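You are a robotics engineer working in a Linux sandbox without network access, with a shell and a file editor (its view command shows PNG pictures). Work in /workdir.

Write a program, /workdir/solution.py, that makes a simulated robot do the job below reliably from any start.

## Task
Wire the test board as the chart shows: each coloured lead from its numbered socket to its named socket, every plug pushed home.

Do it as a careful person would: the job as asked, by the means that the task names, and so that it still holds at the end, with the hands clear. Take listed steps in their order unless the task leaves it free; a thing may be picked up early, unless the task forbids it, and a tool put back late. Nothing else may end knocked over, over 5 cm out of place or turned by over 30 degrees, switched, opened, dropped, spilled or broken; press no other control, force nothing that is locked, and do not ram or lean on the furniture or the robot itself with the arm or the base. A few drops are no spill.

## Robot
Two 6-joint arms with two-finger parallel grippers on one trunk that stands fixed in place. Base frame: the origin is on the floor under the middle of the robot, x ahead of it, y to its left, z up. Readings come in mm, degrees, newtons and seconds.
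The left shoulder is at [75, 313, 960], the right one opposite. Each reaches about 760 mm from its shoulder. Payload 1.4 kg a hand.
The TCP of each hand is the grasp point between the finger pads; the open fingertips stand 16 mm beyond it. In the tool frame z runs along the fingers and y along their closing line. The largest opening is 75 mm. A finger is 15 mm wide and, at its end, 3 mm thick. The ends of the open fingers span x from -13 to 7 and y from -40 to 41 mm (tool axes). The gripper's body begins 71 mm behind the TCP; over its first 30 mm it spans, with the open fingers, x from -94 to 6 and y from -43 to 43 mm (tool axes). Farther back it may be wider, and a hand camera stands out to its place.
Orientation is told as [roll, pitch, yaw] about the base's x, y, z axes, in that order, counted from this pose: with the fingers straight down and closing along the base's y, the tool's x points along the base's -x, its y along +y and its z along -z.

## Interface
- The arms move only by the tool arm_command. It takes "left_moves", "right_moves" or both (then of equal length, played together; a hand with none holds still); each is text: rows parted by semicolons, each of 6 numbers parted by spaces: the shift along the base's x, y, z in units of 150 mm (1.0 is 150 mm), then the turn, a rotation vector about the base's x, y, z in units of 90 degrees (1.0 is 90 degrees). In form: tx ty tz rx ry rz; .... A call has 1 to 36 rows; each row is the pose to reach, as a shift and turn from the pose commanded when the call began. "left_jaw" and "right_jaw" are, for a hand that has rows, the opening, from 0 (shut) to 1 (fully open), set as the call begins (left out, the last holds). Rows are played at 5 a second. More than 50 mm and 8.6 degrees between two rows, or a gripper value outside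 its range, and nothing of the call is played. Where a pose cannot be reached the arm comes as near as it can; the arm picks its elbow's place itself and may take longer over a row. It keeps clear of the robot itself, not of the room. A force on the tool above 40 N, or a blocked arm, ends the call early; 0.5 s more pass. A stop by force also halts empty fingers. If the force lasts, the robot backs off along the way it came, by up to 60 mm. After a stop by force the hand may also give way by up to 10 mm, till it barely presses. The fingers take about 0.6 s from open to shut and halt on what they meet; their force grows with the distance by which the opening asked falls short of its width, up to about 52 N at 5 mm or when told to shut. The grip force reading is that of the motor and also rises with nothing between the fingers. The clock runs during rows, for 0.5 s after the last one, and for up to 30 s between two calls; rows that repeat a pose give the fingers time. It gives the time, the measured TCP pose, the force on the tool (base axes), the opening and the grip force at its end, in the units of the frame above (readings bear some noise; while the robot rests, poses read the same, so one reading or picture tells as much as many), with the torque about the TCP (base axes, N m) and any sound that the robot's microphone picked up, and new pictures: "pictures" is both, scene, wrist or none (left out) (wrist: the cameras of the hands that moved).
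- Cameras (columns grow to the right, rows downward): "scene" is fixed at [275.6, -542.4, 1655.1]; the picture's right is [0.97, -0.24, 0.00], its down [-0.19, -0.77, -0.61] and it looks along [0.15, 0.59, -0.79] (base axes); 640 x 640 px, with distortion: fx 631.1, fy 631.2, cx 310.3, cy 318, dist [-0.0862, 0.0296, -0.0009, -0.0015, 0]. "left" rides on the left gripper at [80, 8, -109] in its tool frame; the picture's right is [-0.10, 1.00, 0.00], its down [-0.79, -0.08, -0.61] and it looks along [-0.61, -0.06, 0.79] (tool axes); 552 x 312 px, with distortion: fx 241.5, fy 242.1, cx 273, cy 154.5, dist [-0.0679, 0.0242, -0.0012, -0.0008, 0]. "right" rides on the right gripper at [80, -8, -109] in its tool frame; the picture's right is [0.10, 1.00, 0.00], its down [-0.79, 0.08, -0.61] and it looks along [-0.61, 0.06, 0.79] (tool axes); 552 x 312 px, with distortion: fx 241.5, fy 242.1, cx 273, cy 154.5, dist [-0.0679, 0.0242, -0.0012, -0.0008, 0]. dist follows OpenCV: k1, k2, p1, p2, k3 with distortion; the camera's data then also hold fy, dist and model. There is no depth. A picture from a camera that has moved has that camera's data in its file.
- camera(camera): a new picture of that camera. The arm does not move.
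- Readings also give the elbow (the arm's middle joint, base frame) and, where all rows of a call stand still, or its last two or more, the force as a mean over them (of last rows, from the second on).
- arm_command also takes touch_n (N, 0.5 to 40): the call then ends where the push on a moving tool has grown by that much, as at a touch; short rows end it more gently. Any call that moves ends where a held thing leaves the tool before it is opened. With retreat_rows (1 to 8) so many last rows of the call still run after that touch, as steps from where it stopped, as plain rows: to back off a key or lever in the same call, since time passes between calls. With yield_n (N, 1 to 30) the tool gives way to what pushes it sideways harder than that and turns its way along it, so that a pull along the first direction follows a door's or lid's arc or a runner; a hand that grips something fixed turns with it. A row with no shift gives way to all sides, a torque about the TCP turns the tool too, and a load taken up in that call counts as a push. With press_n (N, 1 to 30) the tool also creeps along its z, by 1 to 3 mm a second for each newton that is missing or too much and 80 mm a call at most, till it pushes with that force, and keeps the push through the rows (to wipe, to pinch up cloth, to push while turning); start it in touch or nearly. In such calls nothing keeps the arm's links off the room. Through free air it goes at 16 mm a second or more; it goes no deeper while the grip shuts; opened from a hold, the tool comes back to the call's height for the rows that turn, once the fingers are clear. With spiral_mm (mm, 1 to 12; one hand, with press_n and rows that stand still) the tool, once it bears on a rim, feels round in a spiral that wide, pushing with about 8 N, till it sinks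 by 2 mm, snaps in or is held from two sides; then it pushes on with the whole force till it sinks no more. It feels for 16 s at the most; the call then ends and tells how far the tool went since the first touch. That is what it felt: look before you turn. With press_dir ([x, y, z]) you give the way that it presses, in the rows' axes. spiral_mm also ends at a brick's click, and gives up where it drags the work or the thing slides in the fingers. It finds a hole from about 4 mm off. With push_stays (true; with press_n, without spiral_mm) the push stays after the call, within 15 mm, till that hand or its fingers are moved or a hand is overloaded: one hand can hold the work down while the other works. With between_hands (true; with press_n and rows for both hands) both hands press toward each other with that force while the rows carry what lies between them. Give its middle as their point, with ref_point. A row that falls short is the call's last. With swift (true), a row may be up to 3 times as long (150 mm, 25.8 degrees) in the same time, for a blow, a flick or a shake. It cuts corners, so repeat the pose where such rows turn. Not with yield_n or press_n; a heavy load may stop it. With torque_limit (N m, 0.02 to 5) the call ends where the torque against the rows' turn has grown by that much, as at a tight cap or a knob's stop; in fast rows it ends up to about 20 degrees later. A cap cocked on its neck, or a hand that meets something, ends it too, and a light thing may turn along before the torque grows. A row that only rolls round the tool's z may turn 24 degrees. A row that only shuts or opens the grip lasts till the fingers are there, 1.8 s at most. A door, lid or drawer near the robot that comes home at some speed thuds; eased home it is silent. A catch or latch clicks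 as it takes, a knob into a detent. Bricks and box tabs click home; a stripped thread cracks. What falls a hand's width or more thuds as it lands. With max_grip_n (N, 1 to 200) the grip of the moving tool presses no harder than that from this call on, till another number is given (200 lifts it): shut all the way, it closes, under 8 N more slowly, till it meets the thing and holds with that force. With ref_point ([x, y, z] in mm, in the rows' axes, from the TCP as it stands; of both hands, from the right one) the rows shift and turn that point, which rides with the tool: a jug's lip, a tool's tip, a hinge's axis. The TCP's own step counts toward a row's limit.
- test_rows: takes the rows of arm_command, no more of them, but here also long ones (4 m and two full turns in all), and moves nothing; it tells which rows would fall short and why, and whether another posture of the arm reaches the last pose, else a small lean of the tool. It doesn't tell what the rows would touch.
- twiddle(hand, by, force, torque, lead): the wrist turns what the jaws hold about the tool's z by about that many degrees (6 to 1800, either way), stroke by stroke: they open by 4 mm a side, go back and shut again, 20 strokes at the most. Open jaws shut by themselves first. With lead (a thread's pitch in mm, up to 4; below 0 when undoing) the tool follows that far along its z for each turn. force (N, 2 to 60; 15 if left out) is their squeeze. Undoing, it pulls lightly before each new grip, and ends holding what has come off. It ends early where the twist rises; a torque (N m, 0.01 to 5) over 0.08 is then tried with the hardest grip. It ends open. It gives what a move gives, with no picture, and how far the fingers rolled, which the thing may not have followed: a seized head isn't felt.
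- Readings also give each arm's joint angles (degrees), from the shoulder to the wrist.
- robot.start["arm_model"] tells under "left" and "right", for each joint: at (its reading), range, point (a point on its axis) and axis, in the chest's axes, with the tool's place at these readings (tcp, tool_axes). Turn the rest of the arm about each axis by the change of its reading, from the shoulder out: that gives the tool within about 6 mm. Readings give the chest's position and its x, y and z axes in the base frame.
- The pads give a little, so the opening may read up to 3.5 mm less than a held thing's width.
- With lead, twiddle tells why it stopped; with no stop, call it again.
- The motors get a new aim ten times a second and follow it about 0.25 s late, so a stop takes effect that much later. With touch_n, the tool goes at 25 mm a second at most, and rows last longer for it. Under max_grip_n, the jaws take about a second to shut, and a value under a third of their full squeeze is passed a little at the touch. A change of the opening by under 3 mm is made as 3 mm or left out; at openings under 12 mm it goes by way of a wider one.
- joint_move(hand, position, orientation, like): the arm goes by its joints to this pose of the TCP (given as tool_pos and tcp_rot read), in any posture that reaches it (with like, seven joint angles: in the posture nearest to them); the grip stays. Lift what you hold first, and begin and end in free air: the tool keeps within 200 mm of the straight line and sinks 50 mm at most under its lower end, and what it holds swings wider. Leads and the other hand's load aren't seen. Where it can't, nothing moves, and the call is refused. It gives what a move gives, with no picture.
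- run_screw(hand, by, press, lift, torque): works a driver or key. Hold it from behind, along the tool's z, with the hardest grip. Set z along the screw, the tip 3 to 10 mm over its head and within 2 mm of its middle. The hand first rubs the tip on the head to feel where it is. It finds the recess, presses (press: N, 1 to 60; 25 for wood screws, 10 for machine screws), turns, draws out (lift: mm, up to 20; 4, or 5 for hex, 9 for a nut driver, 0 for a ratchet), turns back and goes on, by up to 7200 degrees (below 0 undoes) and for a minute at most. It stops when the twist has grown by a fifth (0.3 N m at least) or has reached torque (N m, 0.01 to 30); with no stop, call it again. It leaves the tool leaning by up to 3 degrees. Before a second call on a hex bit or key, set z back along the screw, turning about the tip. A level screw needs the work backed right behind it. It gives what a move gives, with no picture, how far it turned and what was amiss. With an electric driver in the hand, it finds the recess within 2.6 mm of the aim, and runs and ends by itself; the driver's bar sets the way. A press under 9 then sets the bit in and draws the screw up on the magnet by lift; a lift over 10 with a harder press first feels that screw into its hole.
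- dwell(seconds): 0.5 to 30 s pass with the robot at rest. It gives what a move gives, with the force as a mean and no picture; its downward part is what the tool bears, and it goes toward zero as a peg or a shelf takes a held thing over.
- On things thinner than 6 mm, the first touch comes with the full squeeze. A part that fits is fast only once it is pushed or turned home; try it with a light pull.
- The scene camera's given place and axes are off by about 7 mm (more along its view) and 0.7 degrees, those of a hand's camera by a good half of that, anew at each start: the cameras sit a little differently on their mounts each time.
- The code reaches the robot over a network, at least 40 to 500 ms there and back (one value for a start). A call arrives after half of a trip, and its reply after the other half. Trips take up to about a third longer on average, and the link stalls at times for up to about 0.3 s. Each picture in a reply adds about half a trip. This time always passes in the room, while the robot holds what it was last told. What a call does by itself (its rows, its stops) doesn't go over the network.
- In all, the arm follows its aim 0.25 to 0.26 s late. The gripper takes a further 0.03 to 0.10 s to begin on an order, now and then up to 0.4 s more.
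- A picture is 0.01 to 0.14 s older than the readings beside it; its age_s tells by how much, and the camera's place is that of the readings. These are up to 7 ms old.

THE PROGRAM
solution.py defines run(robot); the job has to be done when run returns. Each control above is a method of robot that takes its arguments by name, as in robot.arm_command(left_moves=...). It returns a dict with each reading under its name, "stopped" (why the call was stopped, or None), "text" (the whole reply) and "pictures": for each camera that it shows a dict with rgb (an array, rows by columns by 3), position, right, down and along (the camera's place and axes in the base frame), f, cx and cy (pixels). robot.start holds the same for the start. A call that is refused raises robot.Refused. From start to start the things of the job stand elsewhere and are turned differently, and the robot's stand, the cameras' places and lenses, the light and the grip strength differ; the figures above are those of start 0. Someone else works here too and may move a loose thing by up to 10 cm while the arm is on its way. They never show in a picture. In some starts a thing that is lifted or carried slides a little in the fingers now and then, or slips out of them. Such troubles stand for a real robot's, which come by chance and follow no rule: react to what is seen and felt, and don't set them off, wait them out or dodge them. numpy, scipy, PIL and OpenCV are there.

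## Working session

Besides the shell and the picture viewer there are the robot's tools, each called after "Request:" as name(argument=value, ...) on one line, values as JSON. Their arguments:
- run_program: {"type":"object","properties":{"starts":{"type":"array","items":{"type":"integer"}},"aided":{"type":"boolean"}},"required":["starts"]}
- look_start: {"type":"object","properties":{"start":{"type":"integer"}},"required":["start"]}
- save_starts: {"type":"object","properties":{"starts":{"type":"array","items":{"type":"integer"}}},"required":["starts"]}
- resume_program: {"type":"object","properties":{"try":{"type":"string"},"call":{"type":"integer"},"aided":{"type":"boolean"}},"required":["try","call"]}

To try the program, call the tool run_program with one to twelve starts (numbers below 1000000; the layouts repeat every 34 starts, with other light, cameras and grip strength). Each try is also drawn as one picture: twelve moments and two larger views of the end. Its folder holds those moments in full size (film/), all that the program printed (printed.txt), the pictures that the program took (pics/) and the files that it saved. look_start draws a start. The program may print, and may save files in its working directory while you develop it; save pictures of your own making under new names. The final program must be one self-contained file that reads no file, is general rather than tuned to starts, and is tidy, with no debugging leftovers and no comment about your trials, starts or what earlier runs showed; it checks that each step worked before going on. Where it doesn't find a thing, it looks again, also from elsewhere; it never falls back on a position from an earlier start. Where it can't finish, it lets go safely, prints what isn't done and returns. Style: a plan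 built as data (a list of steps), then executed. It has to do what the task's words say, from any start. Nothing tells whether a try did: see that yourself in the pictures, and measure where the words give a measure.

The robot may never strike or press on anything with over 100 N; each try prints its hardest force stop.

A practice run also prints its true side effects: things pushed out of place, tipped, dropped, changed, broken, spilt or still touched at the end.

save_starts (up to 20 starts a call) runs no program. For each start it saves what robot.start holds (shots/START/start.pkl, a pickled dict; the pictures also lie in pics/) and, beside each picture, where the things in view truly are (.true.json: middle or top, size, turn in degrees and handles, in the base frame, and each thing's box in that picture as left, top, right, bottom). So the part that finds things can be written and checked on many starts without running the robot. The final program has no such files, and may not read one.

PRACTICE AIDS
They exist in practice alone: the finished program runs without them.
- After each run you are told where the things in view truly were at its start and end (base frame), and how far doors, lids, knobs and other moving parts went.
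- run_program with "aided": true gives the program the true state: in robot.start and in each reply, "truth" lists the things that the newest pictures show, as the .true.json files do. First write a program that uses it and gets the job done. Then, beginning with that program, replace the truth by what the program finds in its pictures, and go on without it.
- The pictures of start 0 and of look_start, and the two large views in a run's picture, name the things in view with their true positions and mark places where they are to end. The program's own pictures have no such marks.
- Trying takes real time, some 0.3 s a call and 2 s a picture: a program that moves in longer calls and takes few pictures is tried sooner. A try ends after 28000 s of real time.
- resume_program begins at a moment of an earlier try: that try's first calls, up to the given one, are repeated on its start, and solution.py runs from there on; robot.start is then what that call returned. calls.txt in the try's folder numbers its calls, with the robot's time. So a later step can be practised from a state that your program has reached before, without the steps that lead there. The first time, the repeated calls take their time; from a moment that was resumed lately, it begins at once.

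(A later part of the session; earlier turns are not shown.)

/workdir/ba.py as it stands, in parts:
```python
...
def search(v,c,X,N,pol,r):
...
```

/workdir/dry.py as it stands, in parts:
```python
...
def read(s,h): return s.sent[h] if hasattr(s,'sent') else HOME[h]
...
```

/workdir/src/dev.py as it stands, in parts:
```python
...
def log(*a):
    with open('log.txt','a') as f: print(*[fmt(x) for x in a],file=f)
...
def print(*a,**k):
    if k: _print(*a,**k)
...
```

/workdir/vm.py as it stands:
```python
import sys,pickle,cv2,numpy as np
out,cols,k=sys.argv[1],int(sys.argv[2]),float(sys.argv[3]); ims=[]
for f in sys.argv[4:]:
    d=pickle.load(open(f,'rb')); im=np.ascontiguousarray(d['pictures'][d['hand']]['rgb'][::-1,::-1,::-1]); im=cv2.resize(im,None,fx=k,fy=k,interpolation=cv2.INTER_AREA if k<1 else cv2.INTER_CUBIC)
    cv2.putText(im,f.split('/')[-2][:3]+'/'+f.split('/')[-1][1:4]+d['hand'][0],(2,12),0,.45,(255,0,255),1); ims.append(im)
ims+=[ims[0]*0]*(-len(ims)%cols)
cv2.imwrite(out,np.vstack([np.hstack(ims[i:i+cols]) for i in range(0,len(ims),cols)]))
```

View /workdir/v/m1.png

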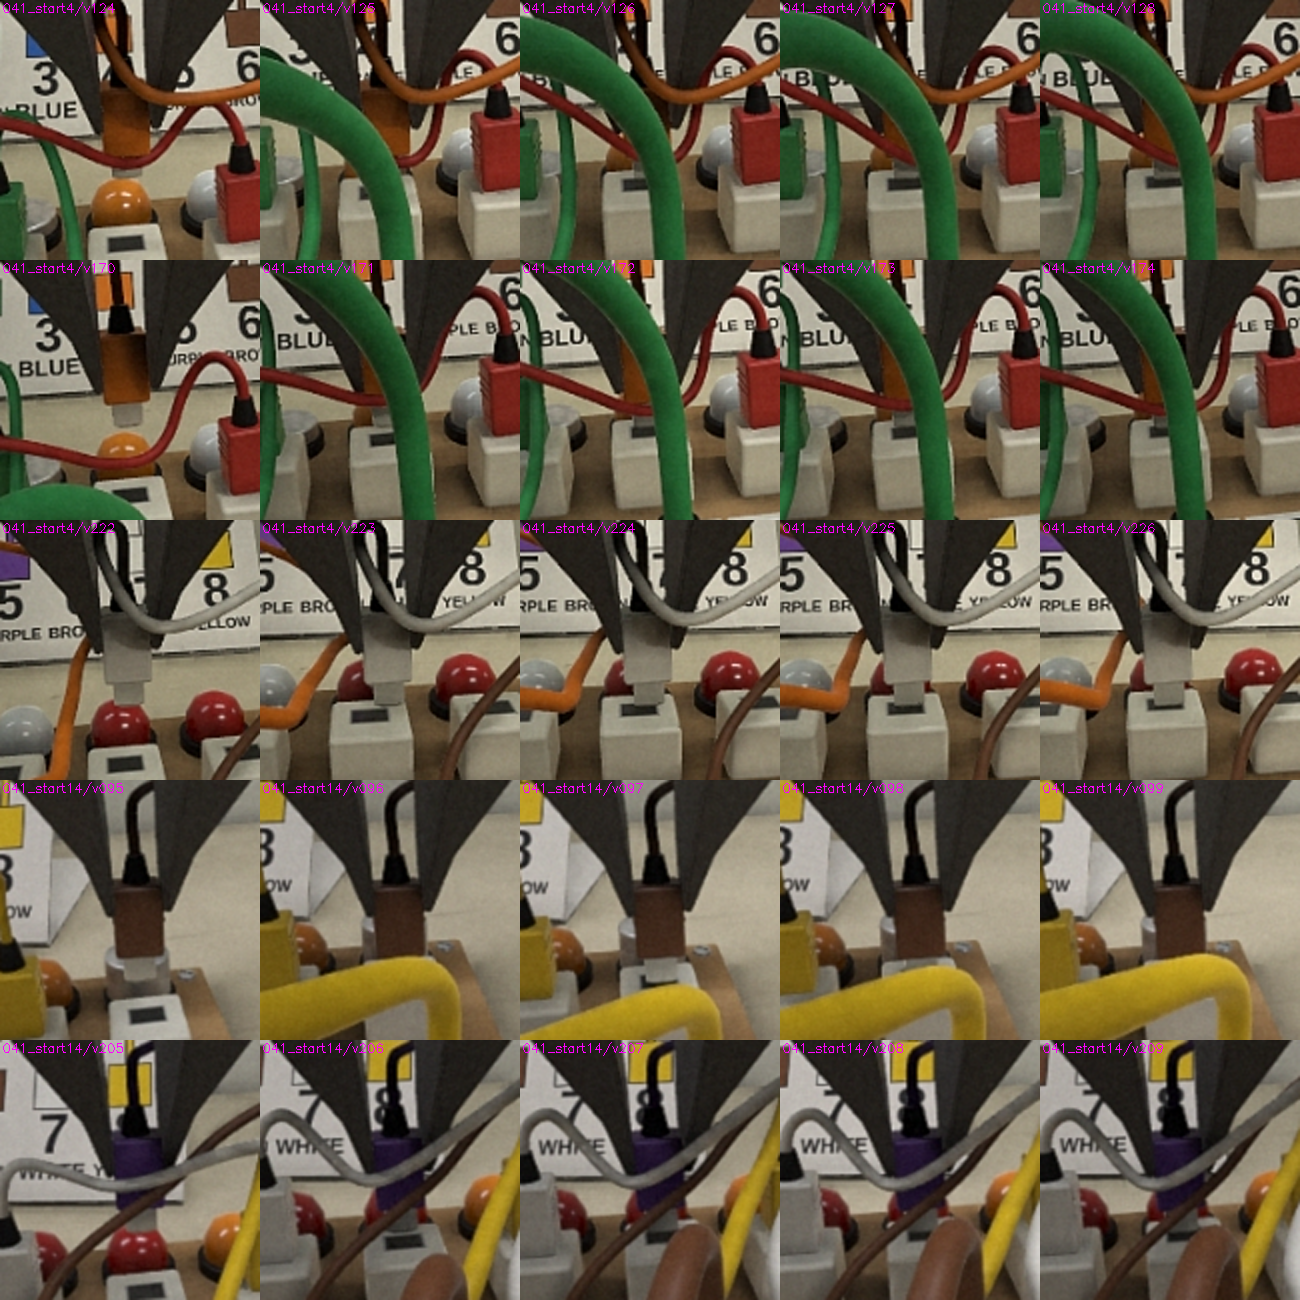

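```bash
cd /workdir; ./K 041_start4 1434 400 . 150 | head -75 | cut -c1-130
```

```text
KEEPin white left call 1434 real 00:40:27 {left: neck right: front}
mv r [447.6 35.8 1023.8] [73.7 -88.6 -54] err [1 0.8 -1.8] F [-0.5 -0.1 -3.2] w 15
mv l [420.9 51 1207.7] [108.9 -21 -144] err [3.3 -1 3] F [2 -1.4 1.2] w 15.2
mv r [458.2 -40.7 936] [-51.7 -63.7 78.1] err [3.1 0.2 2.6] F [-1.1 -0.2 1.5] w 15
mv l [418.3 82.6 1095.7] [91.8 -50.2 -113.8] err [3 -1.5 6.4] F [0.9 -0.6 -0.8] w 15.2
mv r [463.5 -153.1 924.9] [-48.7 -35.5 83.7] err [0.7 -0.2 1.1] F [1.4 2 0.9] w 15
mv l [416 114.3 978.9] [35.1 -59.3 -45.7] err [3.1 -1.8 5] F [-3.7 1.7 -1.4] w 15.2
mv r [453.6 -180 971.6] [-43.8 -8.7 90.1] err [1 1.6 -0.7] F [0.1 -1 -1.9] w 15
mv l [414.2 146.6 864.4] [-0.4 -35.9 1.7] err [3.6 -1.4 5.8] F [-3.3 1.69 -0.21] w 15.2
mv r [444.5 -131.8 958.9] [-36 18.1 98.7] err [0.3 1 0.9] F [-2.9 -3.38 -1.11] w 15
mv l [414.2 146.5 864.7] [-0.3 -35.8 1.6] err [3.7 -1.6 6.1] F [-3.47 1.64 0.12] w 15
mv l [414.7 146.1 834.8] [-0.5 -35.8 1.6] err [4.1 -2 6.2] F [-0.38 -0.77 2.29] w 15
look l 222 [orange [330 181 790] -90 2]
held_plug 40.41 [7.9 0.5 28.7] slant 34.04 lean 1.71 centre [424.6 146.6 818.4]
fit_board 123.26 d [0.6 0.5 -1.4]
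mv l [415.2 145.8 835] [-0.5 -35.8 1.6] err [4.6 -2.3 5.7] F [-2.6 0.5 0.1] w 15
mv l [413.5 145.4 833.9] [-1 -35.4 2.2] err [5.2 -3.2 4.6] F [-3.8 0 -0.4] w 15
mv l [413.7 144.6 825.9] [-1.3 -35.6 2.4] err [5.4 -4.1 6.6] F [0.1 -1.4 0.9] w 15
mv l [413.5 144.7 825.1] [-1.4 -35.6 2.4] err [5.2 -3.9 7] F [0.4 -0.6 2.4] w 15
mv l [413.5 144.4 824] [-1.4 -35.6 2.4] err [5.2 -4.3 7.1] F [-1.1 0.2 1.9] w 15
mv l [413.9 144.2 822.6] [-1.6 -35.6 2.5] err [5.6 -4.4 6.9] F [-0.6 -2.1 2.7] w 15
mv l [413.9 143.7 820.4] [-1.6 -35.5 2.5] err [5.6 -5 6] F [-1.1 -1.7 2.8] w 15
mv l [414.5 143.7 819.6] [-1.7 -35.6 2.6] err [6.2 -5 6.3] F [-0.5 -1.9 2.5] w 15
mv l [414 143.6 818.8] [-1.8 -35.7 2.6] err [5.7 -5.1 6.7] F [-0.6 -1.4 2.4] w 15
mv l [414.3 143.7 817.4] [-1.7 -35.6 2.6] err [6 -5 6.6] F [-2.7 0.2 2] w 15
mv l [414.9 143.5 816.2] [-1.8 -35.6 2.6] err [6.6 -5.2 6.6] F [-1.8 -0.3 1.2] w 15
mv l [414.6 143.5 815.7] [-1.8 -35.7 2.6] err [6.3 -5.2 7.3] F [0.1 -2 1.3] w 15
mv l [414.7 143.6 815.1] [-1.9 -35.7 2.7] err [6.4 -5.1 7.9] F [-1.5 -1.6 5.6] w 15
mv l [414.8 143.3 814.9] [-1.9 -35.7 2.7] err [6.5 -5.4 8.4] F [-1.2 -1.3 6.4] w 15
mv l [414.8 143.2 814.9] [-1.9 -35.8 2.7] err [6.5 -5.5 9] F [-1.9 -0.6 7.3] w 15
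lower at [-1.5 0 0] bears -8.4
look l 223 [orange [330 181 790] -90 2]
mv l [414 142.4 815] [-1.9 -35.5 2.5] err [14.5 -6.8 11] F [-0.66 -0.1 3.9] w 15
mv l [413.4 142.5 814.1] [-2.2 -35.4 2.6] err [19.7 -8.7 14.9] F [-1.82 0.14 9.85] w 15
mv l [412.7 142.8 813.3] [-2.1 -35.2 2.5] err [26 -11 19] F [-2.45 -0.63 16.9] w 15
mv l [411 142.6 811.8] [-1.9 -35.3 2.3] err [31 -13.8 22.2] F [-3.41 1.28 20.12] w 15
mv l [418.5 140.6 820] [-2.4 -36.1 2.8] err [3.9 -2.8 4.2] F [0.2 -0.9 -4.1] w 15
push_home False
fit_board 93.97 d [-0.1 0.7 -1.8]
held_plug 47.48 [7.4 0.4 28.2] slant 35.27 lean 1.37 centre [425.2 143.4 799.2]
footing [10.2 -7.1 -0.3]
mv l [417.3 141.1 832.8] [-2.2 -36 2.7] err [2.7 -2.3 3.5] F [0.9 -0.6 -3.6] w 15
mv l [406.5 150.5 833.2] [-1.3 -35 2.4] err [3.8 -3.3 4] F [3.4 -3.3 -1.2] w 15
mv l [410 147.5 818.6] [-2.4 -35.7 2.9] err [7.2 -6.4 7.7] F [-0.3 -1.8 2.8] w 15
mv l [409.8 147.7 817.2] [-2.4 -35.7 3] err [7 -6.2 7.5] F [0.3 -0.8 2.9] w 15
mv l [409.8 147.4 816.4] [-2.4 -35.7 2.9] err [7 -6.5 7.9] F [1.2 -2.7 2.6] w 15
mv l [410.1 147.6 815.7] [-2.4 -35.7 3] err [7.3 -6.3 8.4] F [0.3 -1.3 2.4] w 15
mv l [410.4 147.3 815.3] [-2.5 -35.8 3] err [7.6 -6.6 9.2] F [-1.8 -1.1 4.4] w 15
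mv l [410.4 146.9 814.9] [-2.6 -35.9 3] err [7.6 -7 10] F [-1.8 -0.8 7.3] w 15
mv l [410.5 146.9 814.5] [-2.6 -35.9 3] err [7.7 -7 10.3] F [-3.9 -0.1 11.9] w 15
lower at [-6.9 5.4 0] bears -10.1
look l 224 [orange [330 181 790] -90 3]
mv l [410 146.4 815.1] [-3 -35.7 3.1] err [15 -6.7 11.7] F [-0.16 -0.46 3.13] w 15
mv l [409.6 146.5 814.1] [-3.2 -35.6 3.1] err [20.8 -8.8 15.5] F [-0.7 -0.95 12.03] w 15
mv l [409.1 146.6 813.2] [-3.2 -35.5 3.1] err [26.1 -10.9 19.2] F [-3.6 -0.12 19.13] w 15
mv l [414.6 144.3 818.7] [-3.3 -36.2 3.2] err [4.2 -3 3.4] F [1.7 -0.8 0.3] w 15
push_home False
fit_board 115.07 d [-0.3 0.9 -1.9]
held_plug 40.06 [7.2 0.5 27.7] slant 35.16 lean 1.81 centre [420.7 147 799.3]
footing [7.2 -3.9 -0.3]
mv l [413.3 143.8 831.8] [-3.2 -36.1 3.1] err [2.9 -3.5 2.5] F [0.3 -0.4 -3.3] w 15
mv l [406.4 152.7 833.6] [-1.7 -35.2 2.4] err [4.7 -4.6 4.3] F [3 -4 -0.1] w 15
mv l [410.1 149.2 817.9] [-2.7 -36.1 3.3] err [8.3 -8.2 8.8] F [0 -1.8 3.2] w 15
mv l [409.5 149.5 815.5] [-2.7 -36 3.3] err [7.6 -7.9 7.5] F [-2.5 -1 1.8] w 15
mv l [409.6 149.4 815.1] [-2.7 -36 3.3] err [7.7 -8 8.3] F [-2.7 -0.1 4.9] w 15
mv l [409.8 149.4 815.1] [-2.7 -36 3.3] err [7.9 -8 9.5] F [-1.8 -1.7 8.9] w 15
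mv l [409.9 149.4 815] [-2.8 -36 3.3] err [8 -8 10.2] F [-2.4 -1.2 7.4] w 15
mv l [409.8 149.3 814.7] [-2.7 -36.2 3.3] err [7.9 -8.1 10.6] F [-3.3 -1.7 11.4] w 15
lower at [-7.7 8.9 0] bears -10.1
look l 225 [orange [330 181 790] -90 3]
mv l [409.2 147.7 815.1] [-2.8 -35.9 3.1] err [15 -7.4 11.8] F [0.11 -0.38 3.39] w 15
mv l [408.9 148.3 814.1] [-2.9 -35.8 3.2] err [20.2 -8.9 15.6] F [-1.45 -0.36 9.7] w 15
mv l [407.7 148.3 812.9] [-2.9 -35.6 3.1] err [26.4 -11.7 19.4] F [-1.61 -0.38 13.73] w 15
mv l [406.7 148.7 812.2] [-2.6 -35.5 2.9] err [32.7 -14 23.5] F [-2.94 0.25 21.14] w 15
mv l [413.7 147 819.3] [-3.3 -36.7 3.6] err [4.1 -2.4 4.2] F [3.4 -2.4 -2.3] w 15
```

```bash
cd /workdir; r=runs/041_start4; python3 vm.py v/m1.png 2 1.2 $r/v222.pkl $r/v223.pkl $r/v124.pkl $r/v125.pkl; ls $r/film
```

```text
00_0s.png
01_81s.png
02_149s.png
03_304s.png
04_467s.png
05_793s.png
06_983s.png
07_1347s.png
08_1657s.png
09_2266s.png
10_2649s.png
11_3021s.png
```

View /workdir/v/m1.png

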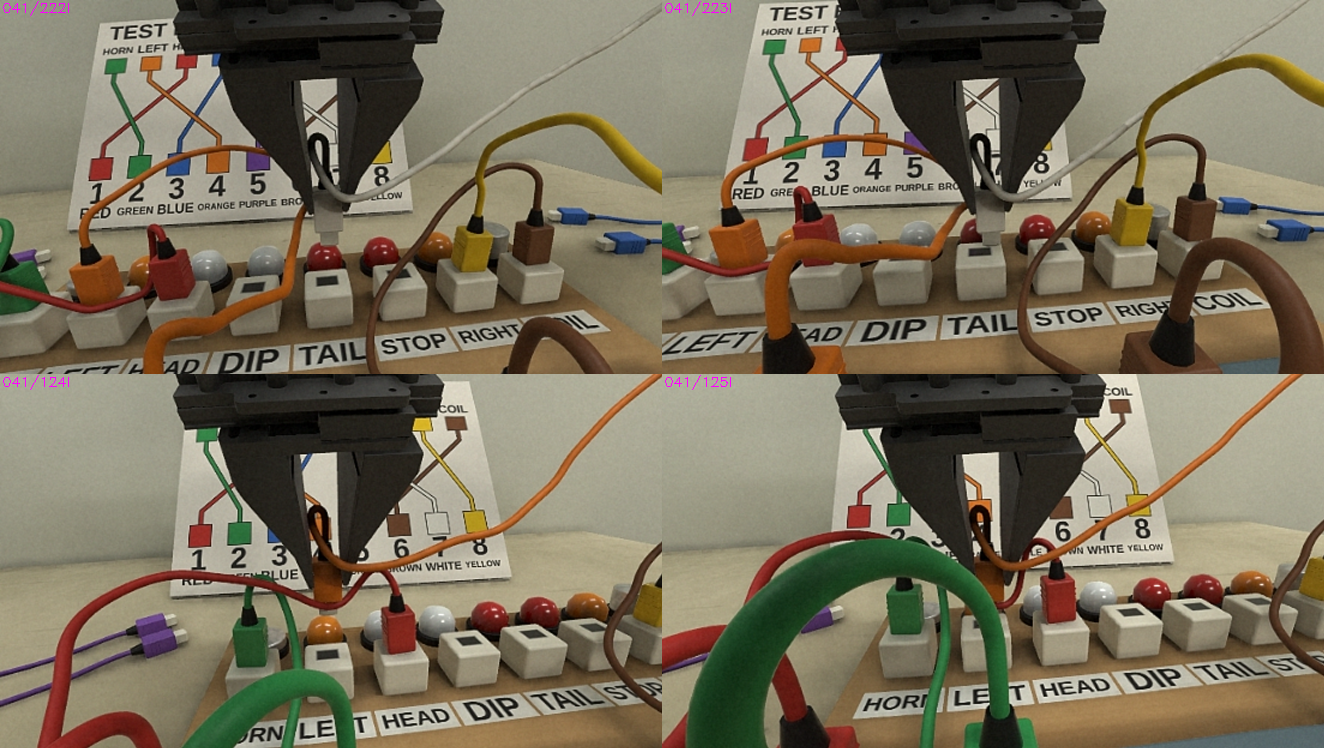

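```bash
cd /workdir; python3 - <<'E'
import re
for run in ('041_start1','041_start4','041_start14','041_start30'):
    o=[]
    for blk in open('/workdir/runs/%s/log.txt'%run).read().split('KEEP ')[1:]:
        head=blk.split('\n')[0].split()
        if head[0]!='plug_in' or len(head)<13: continue
        L=blk.split('\n'); i=[k for k,l in enumerate(L) if l.startswith('lower')][0]
        e=[re.search(r'err (\[.*?\])',l)[1] for l in L[:i] if ' err ' in l]; r=[re.search(r'\] (\[.*?\]) err',l)[1] for l in L[:i] if l.startswith('  mv '+head[2][0])]
        print(run[-2:],head[1][:2],head[2][0],head[4],e[-4],'first wp',r[0])
E
./K 041_start1 77 30 | cut -c1-150;  ./K 041_start1 140 40 | cut -c1-190; ./K 041_start1 155 30| cut -c1-190
```

```text
t1 gr l 112 [0.2, 0.1, 1.4] first wp [109.0, -20.7, -143.6]
t4 gr l 99 [-0.0, -0.3, 1.6] first wp [104.7, -19.2, -125.8]
t4 ye l 276 [-0.3, 0.8, 3.7] first wp [104.5, -19.2, -126.0]
t4 re l 392 [0.2, 0.1, 2.1] first wp [104.5, -19.2, -126.2]
t4 br l 506 [2.2, -0.4, 3.2] first wp [109.0, -21.1, -143.8]
t4 or l 667 [5.4, -2.1, 4.0] first wp [109.1, -20.8, -143.8]
t4 or l 993 [2.2, -1.4, 4.5] first wp [81.8, -10.5, -76.3]
t4 or l 1284 [1.8, -0.3, 4.9] first wp [109.2, -20.9, -144.2]
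t4 wh l 1434 [6.3, -5.2, 7.3] first wp [108.9, -21.0, -144.0]
14 gr l 103 [-0.5, -0.3, 1.6] first wp [109.1, -21.1, -143.7]
14 ye l 247 [0.8, 0.5, 3.3] first wp [109.2, -20.8, -143.6]
14 re l 367 [0.2, -0.5, 2.6] first wp [109.1, -21.0, -143.7]
14 br l 478 [1.0, 0.8, 3.3] first wp [109.1, -20.9, -143.6]
14 or l 783 [5.8, -2.1, 5.1] first wp [109.2, -21.1, -144.0]
14 wh l 970 [2.5, -0.5, 3.8] first wp [109.3, -21.1, -143.7]
14 bl l 1130 [3.4, 0.7, 3.5] first wp [109.0, -21.3, -143.5]
14 pu l 1289 [6.2, 0.3, 6.8] first wp [109.2, -21.4, -143.9]
30 gr l 102 [1.2, -0.2, 1.7] first wp [104.5, -19.0, -126.1]
30 ye r 235 [0.4, 1.1, 3.6] first wp [-108.5, -20.5, 144.0]
30 re l 470 [0.7, -0.7, 1.3] first wp [104.3, -19.2, -126.1]
30 br l 610 [2.5, -0.6, 5.0] first wp [109.2, -21.1, -143.9]
30 or l 790 [3.3, -1.4, 4.1] first wp [109.2, -21.3, -143.8]
30 wh l 993 [1.9, 0.8, 2.5] first wp [81.7, -10.3, -76.2]
30 bl l 1170 [2.4, 0.1, 4.6] first wp [109.1, -21.3, -144.0]
30 pu l 1332 [4.1, -0.8, 6.6] first wp [104.3, -19.2, -126.2]
KEEP take_from_helper green left call 77 real 00:01:11 {right: front}
look r 27 [green [400 12 1255] -169 106 green [342 29 938] -8 3]
held_plug 19.57 [-7.2 0.6 9.9] slant 94.52 lean 104.69 centre [406.3 12.4 1253.3]
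mv l [384.4 97.9 1253.5] [-90 -16.1 11.2] err [1.9 -0.4 -1.5] F [3.3 -0.29 2] w 30.2
meeting left [420 0 1260] [96 0 -171.8] 31.84 right [430.8 -36.2 1264.7] [-86.1 5.8 138] 25.39 margin 48.44
mv r [431.5 -36.6 1264.9] [-86.1 5.8 137.9] err [0.7 -0.4 0.2] F [-0.19 -0.64 -1.29] w 14.9
mv l [410.4 69.5 1253] [96 -0.4 -171.6] err [0.4 0.6 0.3] F [1.85 0.34 1.29] w 30.2
look r 28 [green [419 -15 1264] 99 96 green [374 32 946] -48 3]
held_plug 14.39 [-8.8 0.8 10] slant 96.46 lean 94.58 centre [424.2 -14.8 1261.6]
STEPFAIL take_from_helper green theis not where it was in the fingers [take_from_helper hand_over watch]
mv l [410.1 69.3 1253.1] [95.9 0 -171.6] err [0.1 0.4 0.4] F [2.37 -0.2 0.81] w 34.3
mv l [281.1 429.5 1000.3] [-0.1 -0.3 -0.2] err [1.1 -0.5 0.3] F [-0.23 -0.18 0.76] w 34.3
KEEP take_from_helper green left call 140 real 00:03:15 {right: front}
look r 39 [green [501 -56 942] 36 105]
held_plug 27.56 [-10.8 0.4 8.3] slant 76.09 lean 106.59 centre [504.1 -50.4 942.6]
mv l [415.1 213 867.3] [0.3 -32.9 1.2] err [1.3 -0.2 -0.1] F [-1 0.9 -1.2] w 31.1
meeting left [453.2 52.3 937] [83.1 -29.8 -160.8] 26.16 right [467.7 16.5 930.9] [-64.1 -15.7 124.9] 49.38 margin 33.16
mv r [468.3 14.7 930.5] [-63.8 -15.2 124.7] err [0.6 -1.8 -0.4] F [0.01 0.25 2.05] w 15.1
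mv l [438.2 123.6 938.3] [82.1 -31.6 -158.1] err [3.9 4.3 -6.1] F [-2.51 1.65 -0.64] w 31.1
look r 40 [green [457 31 934] 6 68]
held_plug 25.43 [-10.9 0 8.4] slant 75.57 lean 69.02 centre [459.9 35.5 933.9]
look l 41 [green [457 31 934] 6 68]
plug_near 67.1 d [-3.4 2.5 0.8] turn 0.76 [456.2 38.2 935] wide 6 lean 68
mv l [443.5 78.5 934.8] [82.1 -30.7 -158.7] err [0.3 1.8 -5.3] F [-1.46 4.13 -0.34] w 31.1  [heard: pop]
look l 42 [green [412 125 773] 29 39 green [457 31 934] 6 68]
plug_near 58.93 d [0.6 -0.1 -0.7] turn 1.07 [456.9 38.2 934.5] wide 4 lean 68
mv l [451 52.9 940.8] [82.2 -29.5 -159.8] err [0.1 1.9 -1.7] F [-3.69 5.41 1.47] w 31.1
mv l [451.2 52.4 939.1] [82.1 -29.3 -159.9] err [0.1 1.4 -0.1] F [-3.53 4.33 2.97] w 30.8
mv l [451.8 52.1 937.3] [82 -29.1 -160.2] err [0.7 0.7 -0.1] F [-4.01 2.7 2] w 30.8
mv l [452.4 51.8 937.2] [82 -28.8 -160.4] err [1.4 0.4 -0.2] F [-0.49 3.3 0.54] w 14.9
mv r [471.4 10.8 931.8] [-64.2 -14.9 123.4] err [3.7 -5.7 1] F [-0.91 -3.7 -0.3] w 30
mv r [423.1 -26.5 961] [-64.3 -15.5 124.8] err [2.3 -0.1 0.7] F [2.7 1.6 -0.4] w 30
mv r [280.7 -429.3 999.4] [0.2 -0.3 0.3] err [0.7 0.7 -0.6] F [-3.01 1.47 -1.69] w 30
KEEPin green left call 155 real 00:03:46 {left: neck}
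mv l [373.7 169.3 858.4] [0 -35.2 0.6] err [2.3 0.5 1.2] F [-2.08 0.68 0.41] w 14.9
mv l [373.9 169.1 858.3] [-0.1 -35.2 0.6] err [2.5 0.2 1.1] F [-2.71 1.25 0.18] w 14.6
mv l [371.9 170.4 828.3] [0.2 -34.8 0.6] err [0.5 1.6 1.1] F [-0.75 -0.34 2.28] w 14.6
look l 43 [green [386 165 804] 91 1]
held_plug 20.84 [12.4 0.2 30] slant 36.2 lean 1.56 centre [379.1 170.6 808.1]
fit_board 560.41 d [-0.2 1.7 0]
gapes True 0 True
STEPFAILin green its firsthas come out again [plug_in]
mv r [280.7 -429.5 999.3] [0.1 -0.2 0] err [0.7 0.5 -0.7] F [-1.32 0.51 -0.63] w 34
mv r [280.7 -429.5 999.3] [0.1 -0.2 0] err [0.7 0.5 -0.7] F [-0.54 0.27 -0.08] w 34
```

```bash
cd /workdir; r=runs/041_start1; ./K 041_start1 112 60 | cut -c1-150 | tail -32 | grep -vE 'mv l \[4(6|7)' ; python3 vm.py v/m1.png 2 1.2 $r/v037.pkl $r/v038.pkl $r/v039.pkl $r/v040.pkl $r/v041.pkl $r/v042.pkl
```

```text
mv r [453.2 -139 939.9] [-34.8 -22.3 110] err [-0.9 0.7 -0.7] F [-3.5 -1 -2] w 15.1
mv l [454.1 164.8 974.3] [35.2 -58.6 -45.9] err [0.4 0.7 1.2] F [-3.9 0.8 -0.8] w 15.1
mv r [482.6 -135.2 972.4] [-43.8 2 104.9] err [-2.3 -0.2 -0.9] F [-2.6 -1.4 -0.6] w 15.1
mv r [501.3 -69.5 955.3] [-55.8 25.2 95.5] err [-0.2 -0.4 -0.7] F [-2.41 -2.75 0.63] w 15.1
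look l 37 [green [477 206 811] 89 0 green [501 -56 943] 36 105]
held_plug 40.17 [7.7 0.4 27.2] slant 34.7 lean 0.64 centre [473.7 213.1 812.5]
fit_board 137.12 d [-0.2 1.5 -0.4]
lower at [-1.5 0 0] bears -4.1
look l 38 [green [474 207 795] 90 1 green [501 -56 943] 36 105]
mv l [459.3 213.8 806.4] [-0.1 -33.6 1.5] err [26.4 -5.2 15.1] F [-0.28 0.12 12.72] w 15.1
mv l [458.1 214.2 803.1] [-0.2 -33.6 1.5] err [30.9 -5.8 16.3] F [1.3 -0.41 10.78] w 15.1
mv l [457.8 214.5 800.8] [-0.2 -33.6 1.5] err [35.2 -6.3 18] F [0.98 -0.94 15.01] w 15.1  [heard: snap]
push_home True
mv l [415.4 213 867] [-0.1 -33 1.2] err [1.6 -0.2 -0.5] F [4.1 -0.9 -1.3] w 28.1
```

View /workdir/v/m1.png

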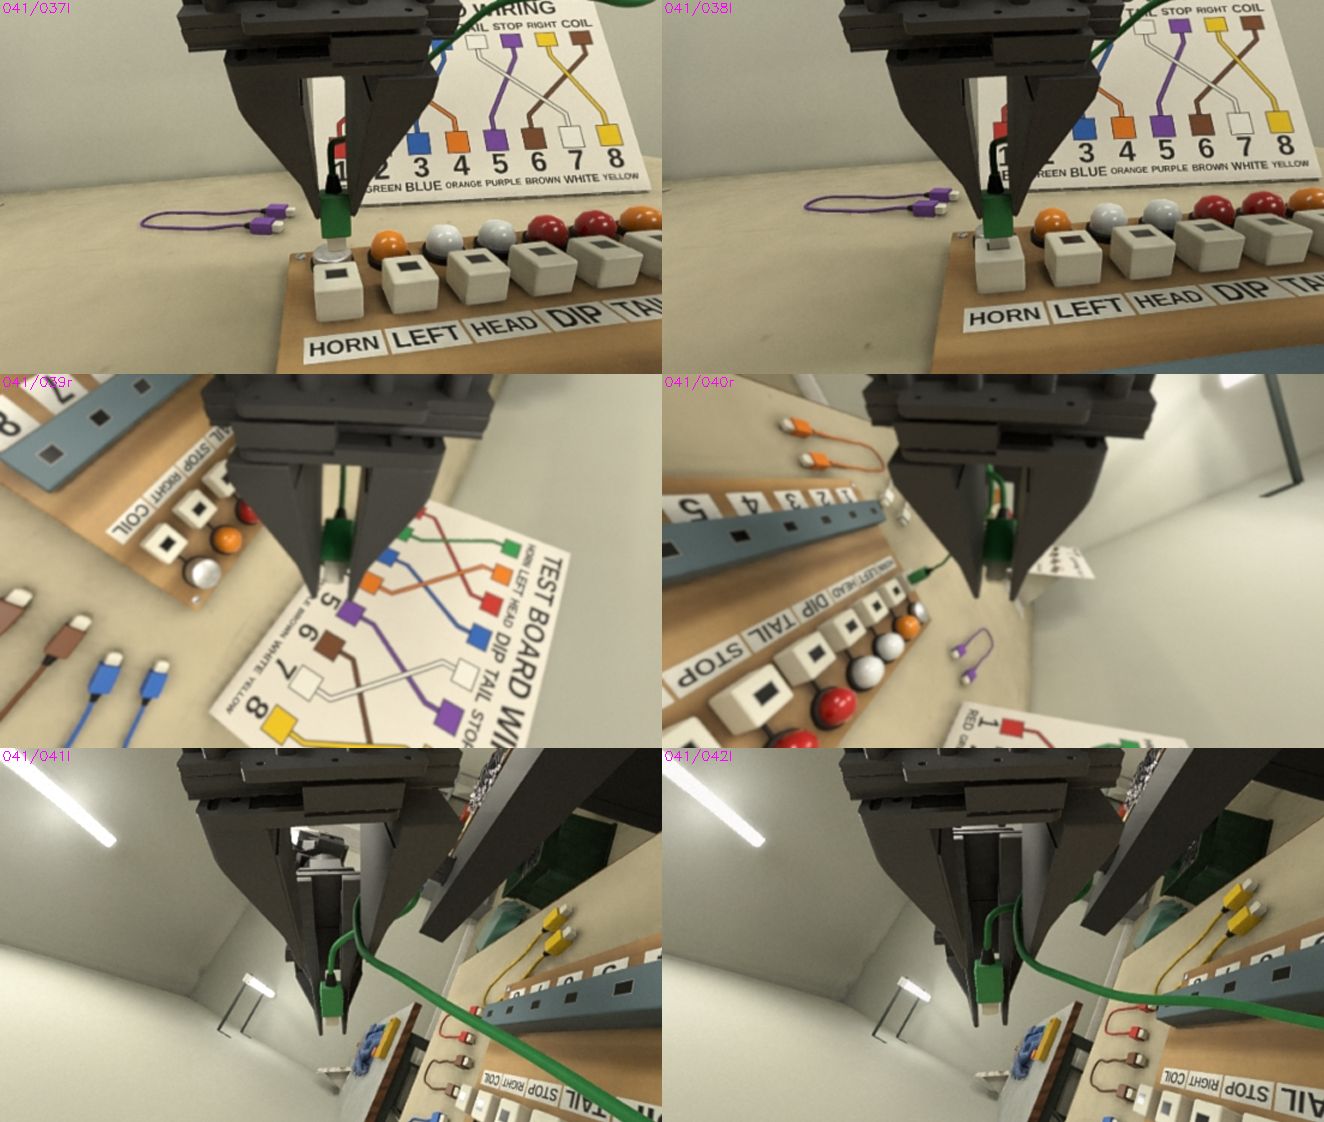

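```bash
cd /workdir; ./K 041_start1 162 60 'look|hang|plug_|STEP' 170 | cut -c1-150 | head -20; ./K 041_start1 199 8 . 170; cat P.py | head -20; python3 P.py 041_start1 162 6 0.8
```

```text
look r 44 [green [461 1 1177] -26 21 green [422 -13 1330] 130 113]
hanging_plug exp [402.1 25.3 1013.5] NONE
look r 45 [green [462 2 1177] -26 21 green [423 -13 1330] 130 113]
hanging_plug exp [402.1 25.3 1028.5] NONE
look r 46 [green [462 2 1177] -26 21 green [423 -13 1330] 130 113]
hanging_plug exp [402.1 25.3 1108.5] 53.59 [493.7 28.3 1187.2]
look r 47 [green [462 2 1177] -26 21 green [423 -13 1330] 130 113]
hanging_plug exp [402.1 25.3 1108.5] 54.83 [493.8 28.4 1187.2]
look r 48 [green [462 2 1177] -26 21 green [423 -12 1330] 130 113]
hanging_plug exp [493.8 28.4 1187.2] 53.84 [470.2 50.4 1231.5]
plug_from [472 -2.5 1199.3] wide -63 lean 38
look r 49 [green [477 12 1168] -23 22 green [443 -2 1323] 129 111]
plug_near NONE
look r 50 [green [460 37 1173] 17 21 green [440 0 1327] 172 113]
hanging_plug exp [403.7 11.7 1010.7] NONE
look r 51 [green [460 36 1173] 17 21 green [440 0 1327] 172 113]
hanging_plug exp [403.7 11.7 1025.7] NONE
look r 52 [green [460 36 1173] 17 21 green [440 0 1327] 172 114]
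hanging_plug exp [403.7 11.7 1105.7] 74.21 [495.6 69.1 1184.3]
look r 53 [green [460 36 1173] 17 21 green [440 -1 1327] 172 114]
mv l [311.6 323 790.1] [-20.2 0.2 35.8] err [1.6 -1 0.1] F [0.31 0.16 -0.36] w 14.6
mv l [311.7 323.7 790.4] [-20.1 0.1 35.8] err [1.7 -0.2 0.4] F [0.2 0.54 -0.25] w 33.5
mv l [298.3 341.4 845.3] [-19.7 0.2 35.7] err [0.3 0.8 -1.1] F [0 -0.4 -2.5] w 33.5
put_down left
mv l [298.5 341.4 845.3] [-19.8 0.2 35.7] err [0.5 0.8 -1] F [0.59 -0.57 -1.9] w 33.5
mv r [396.4 -121.3 1037.5] [1 -74.9 86.1] err [0.5 -0.2 -1.2] F [-0.3 0.18 -0.97] w 34
mv l [281 429.5 1000.5] [-0.2 -0.3 0.4] err [1 -0.5 0.5] F [-2.21 -1.63 -1.27] w 33.5
mv r [281.5 -428.8 999.9] [-0.1 -0.1 0.1] err [1.5 1.2 -0.1] F [-3.02 1.5 -2.4] w 34
import sys,re; sys.path.insert(0,'/workdir')
from T import *
import subprocess
run,call=sys.argv[1:3]
ns=[int(x) for x in re.findall(r'look . (\d+)',subprocess.run(['./K',run,call,'999','look'],capture_output=True,text=True).stdout)]
ns=ns[-int(sys.argv[3]):] if len(sys.argv)>3 else ns
k=float(sys.argv[4]) if len(sys.argv)>4 else 0.8
sheet([draw(load('runs/%s/v%03d.pkl'%(run,n)),[],k) for n in ns],3 if k<0.9 else 2)
```

View /workdir/v/m1.png

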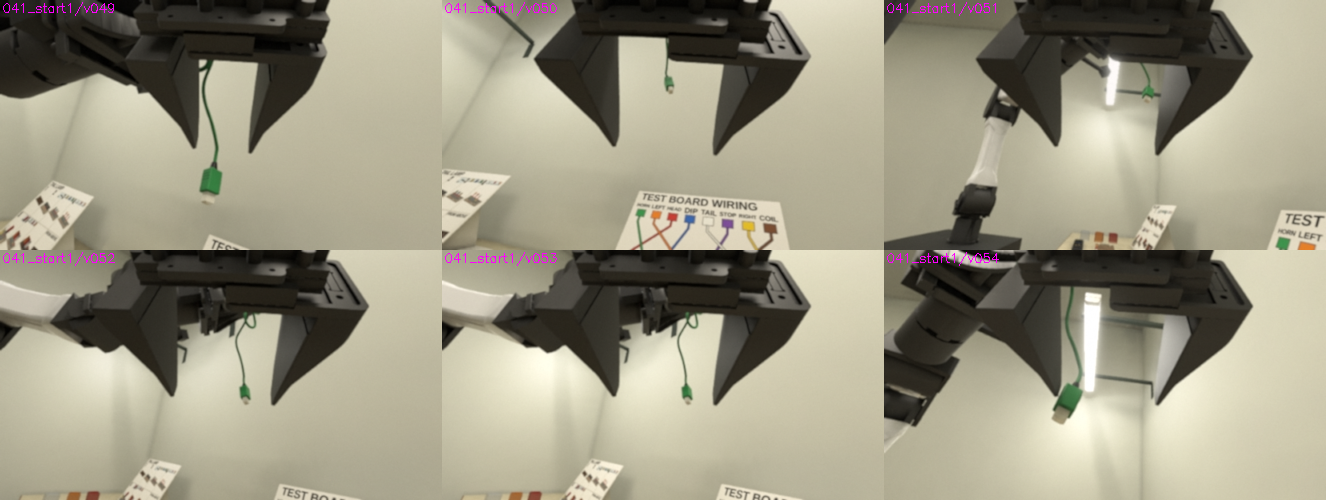

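```bash
cd /workdir; ./K 041_start30 1332 14 . 150; ./K 041_start30 1495 30 'look' 150;  ./K 041_start30 1508 30 'look' 150; grep -A40 '^END' runs/041_start30/log.txt | grep -E 'seen_in|look' | cut -c1-100; ./K 041_start4 1345 9 . 150; ./K 041_start4 1374 30 'look' 150 | head -3
```

```text
mv l [465.1 52.2 812.2] [-1.1 -35.4 2.4] err [3.2 -0.7 8] F [-3.1 1.2 7.5] w 14.8
mv l [465.2 52.4 812.1] [-1.1 -35.4 2.5] err [3.3 -0.5 8.6] F [-2.4 0.8 8.3] w 14.8
lower at [-4.7 -0 0] bears -11.0
look l 230 [purple [495 -213 944] -27 106 purple [474 47 795] 90 1]
mv l [465.4 53.2 812.4] [-1.2 -34.7 2.4] err [14 -5.8 12.3] F [-1.97 1.94 3.2] w 14.8
mv l [465 54.2 809.7] [-1.5 -34.6 2.6] err [19.8 -7.8 15.1] F [1.46 -1.66 6.92] w 14.8
mv l [463.8 53.2 808] [-1.3 -34.5 2.4] err [22.2 -10.6 17.9] F [-1.38 1.16 11] w 14.8
mv l [462.9 54 806.3] [-1.2 -34.3 2.1] err [27.2 -12.5 21.2] F [-1.46 1.28 13.54] w 14.8
mv l [462.4 54.8 804.1] [-1.3 -34.4 2.3] err [32.6 -14.6 23.9] F [0.6 -0.31 14.37] w 14.8
mv l [461.9 55.1 802] [-1.1 -34.2 2.3] err [36.5 -16.5 26.2] F [-0.11 0.27 19.59] w 14.8  [heard: snap]
mv l [466 53.1 808.1] [-1.3 -34.9 2.5] err [4.6 -1.2 6.7] F [-5.9 4 3.7] w 14.8
push_home True
mv l [465.8 53.5 807.2] [-1.2 -34.5 2.5] err [4.4 -0.8 5.9] F [-1.24 1.15 1.38] w 27.7
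mv l [420.8 51.9 871] [-1.2 -34.4 2.1] err [4.6 -1.9 3.7] F [4 -2 -0.5] w 27.7
look r 231 [purple [495 -213 944] -27 106 purple [475 47 791] 90 3]
look r 232 [purple [468 -8 964] 49 73 purple [475 47 791] 90 3]
look l 233 [purple [468 -8 964] 49 73 purple [475 47 791] 90 3]
look l 234 [purple [468 -8 964] 49 73 purple [475 47 791] 90 3]
look l 235 [purple [382 89 817] 88 2 purple [475 47 791] 90 3]
look l 236 [purple [379 88 796] 89 1 purple [475 47 791] 90 3]
  look l 237 [('purple plug', [475.0, 47.0, 791.0], 90.0, 3)]
seen_in 0.0s red (True, 2) None
seen_in 0.0s red (False, 0) None
seen_in 0.0s green (True, 0) 0.58
seen_in 0.0s green (False, 1) None
seen_in 0.0s blue (True, 3) 0.62
seen_in 0.0s blue (False, 2) None
seen_in 0.0s orange (True, 1) 0.24
seen_in 0.0s orange (False, 3) None
seen_in 0.0s purple (True, 5) 3.09
seen_in 0.0s purple (False, 4) None
seen_in 0.0s brown (True, 7) 0.81
seen_in 0.0s brown (False, 5) None
mv l [308.8 187.3 811.8] [-0.2 -18.9 1.2] err [9.9 -3.8 6.1] F [-0.78 0.51 4.3] w 15
mv l [308.2 187.4 810.5] [-0.2 -18.8 1.2] err [12.5 -5 7.4] F [0.52 -0.08 6.22] w 15
mv l [308 187.1 809] [-0.1 -18.7 1.1] err [15.1 -6.3 8.5] F [0.31 0.08 9.83] w 15
mv l [307.8 187.3 807.2] [-0.1 -18.6 1.2] err [17.3 -6.9 9.4] F [-1.54 0.56 13.4] w 15
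mv l [306.8 187.6 804.2] [-0.1 -18.4 1.2] err [19.8 -8 8.8] F [0.5 -0.26 9.73] w 15  [heard: snap]
mv l [309.8 186.8 808] [-0.1 -18.7 1.3] err [1.4 -0.6 2.3] F [-1.2 1.4 -4.8] w 15
push_home True
mv l [310.2 186 809] [-0.2 -18.9 1.2] err [1.8 -1.4 3.4] F [2.26 -0.88 -2.57] w 27.9
mv l [285.4 184.8 883.2] [-0.4 -19 1] err [2.7 -2.2 1.8] F [-0.1 0.2 -2.8] w 27.9
look l 205 [orange [330 181 790] -90 2]
look l 206 [orange [330 181 790] -90 2]
look l 207 [orange [330 181 790] -90 2]
```

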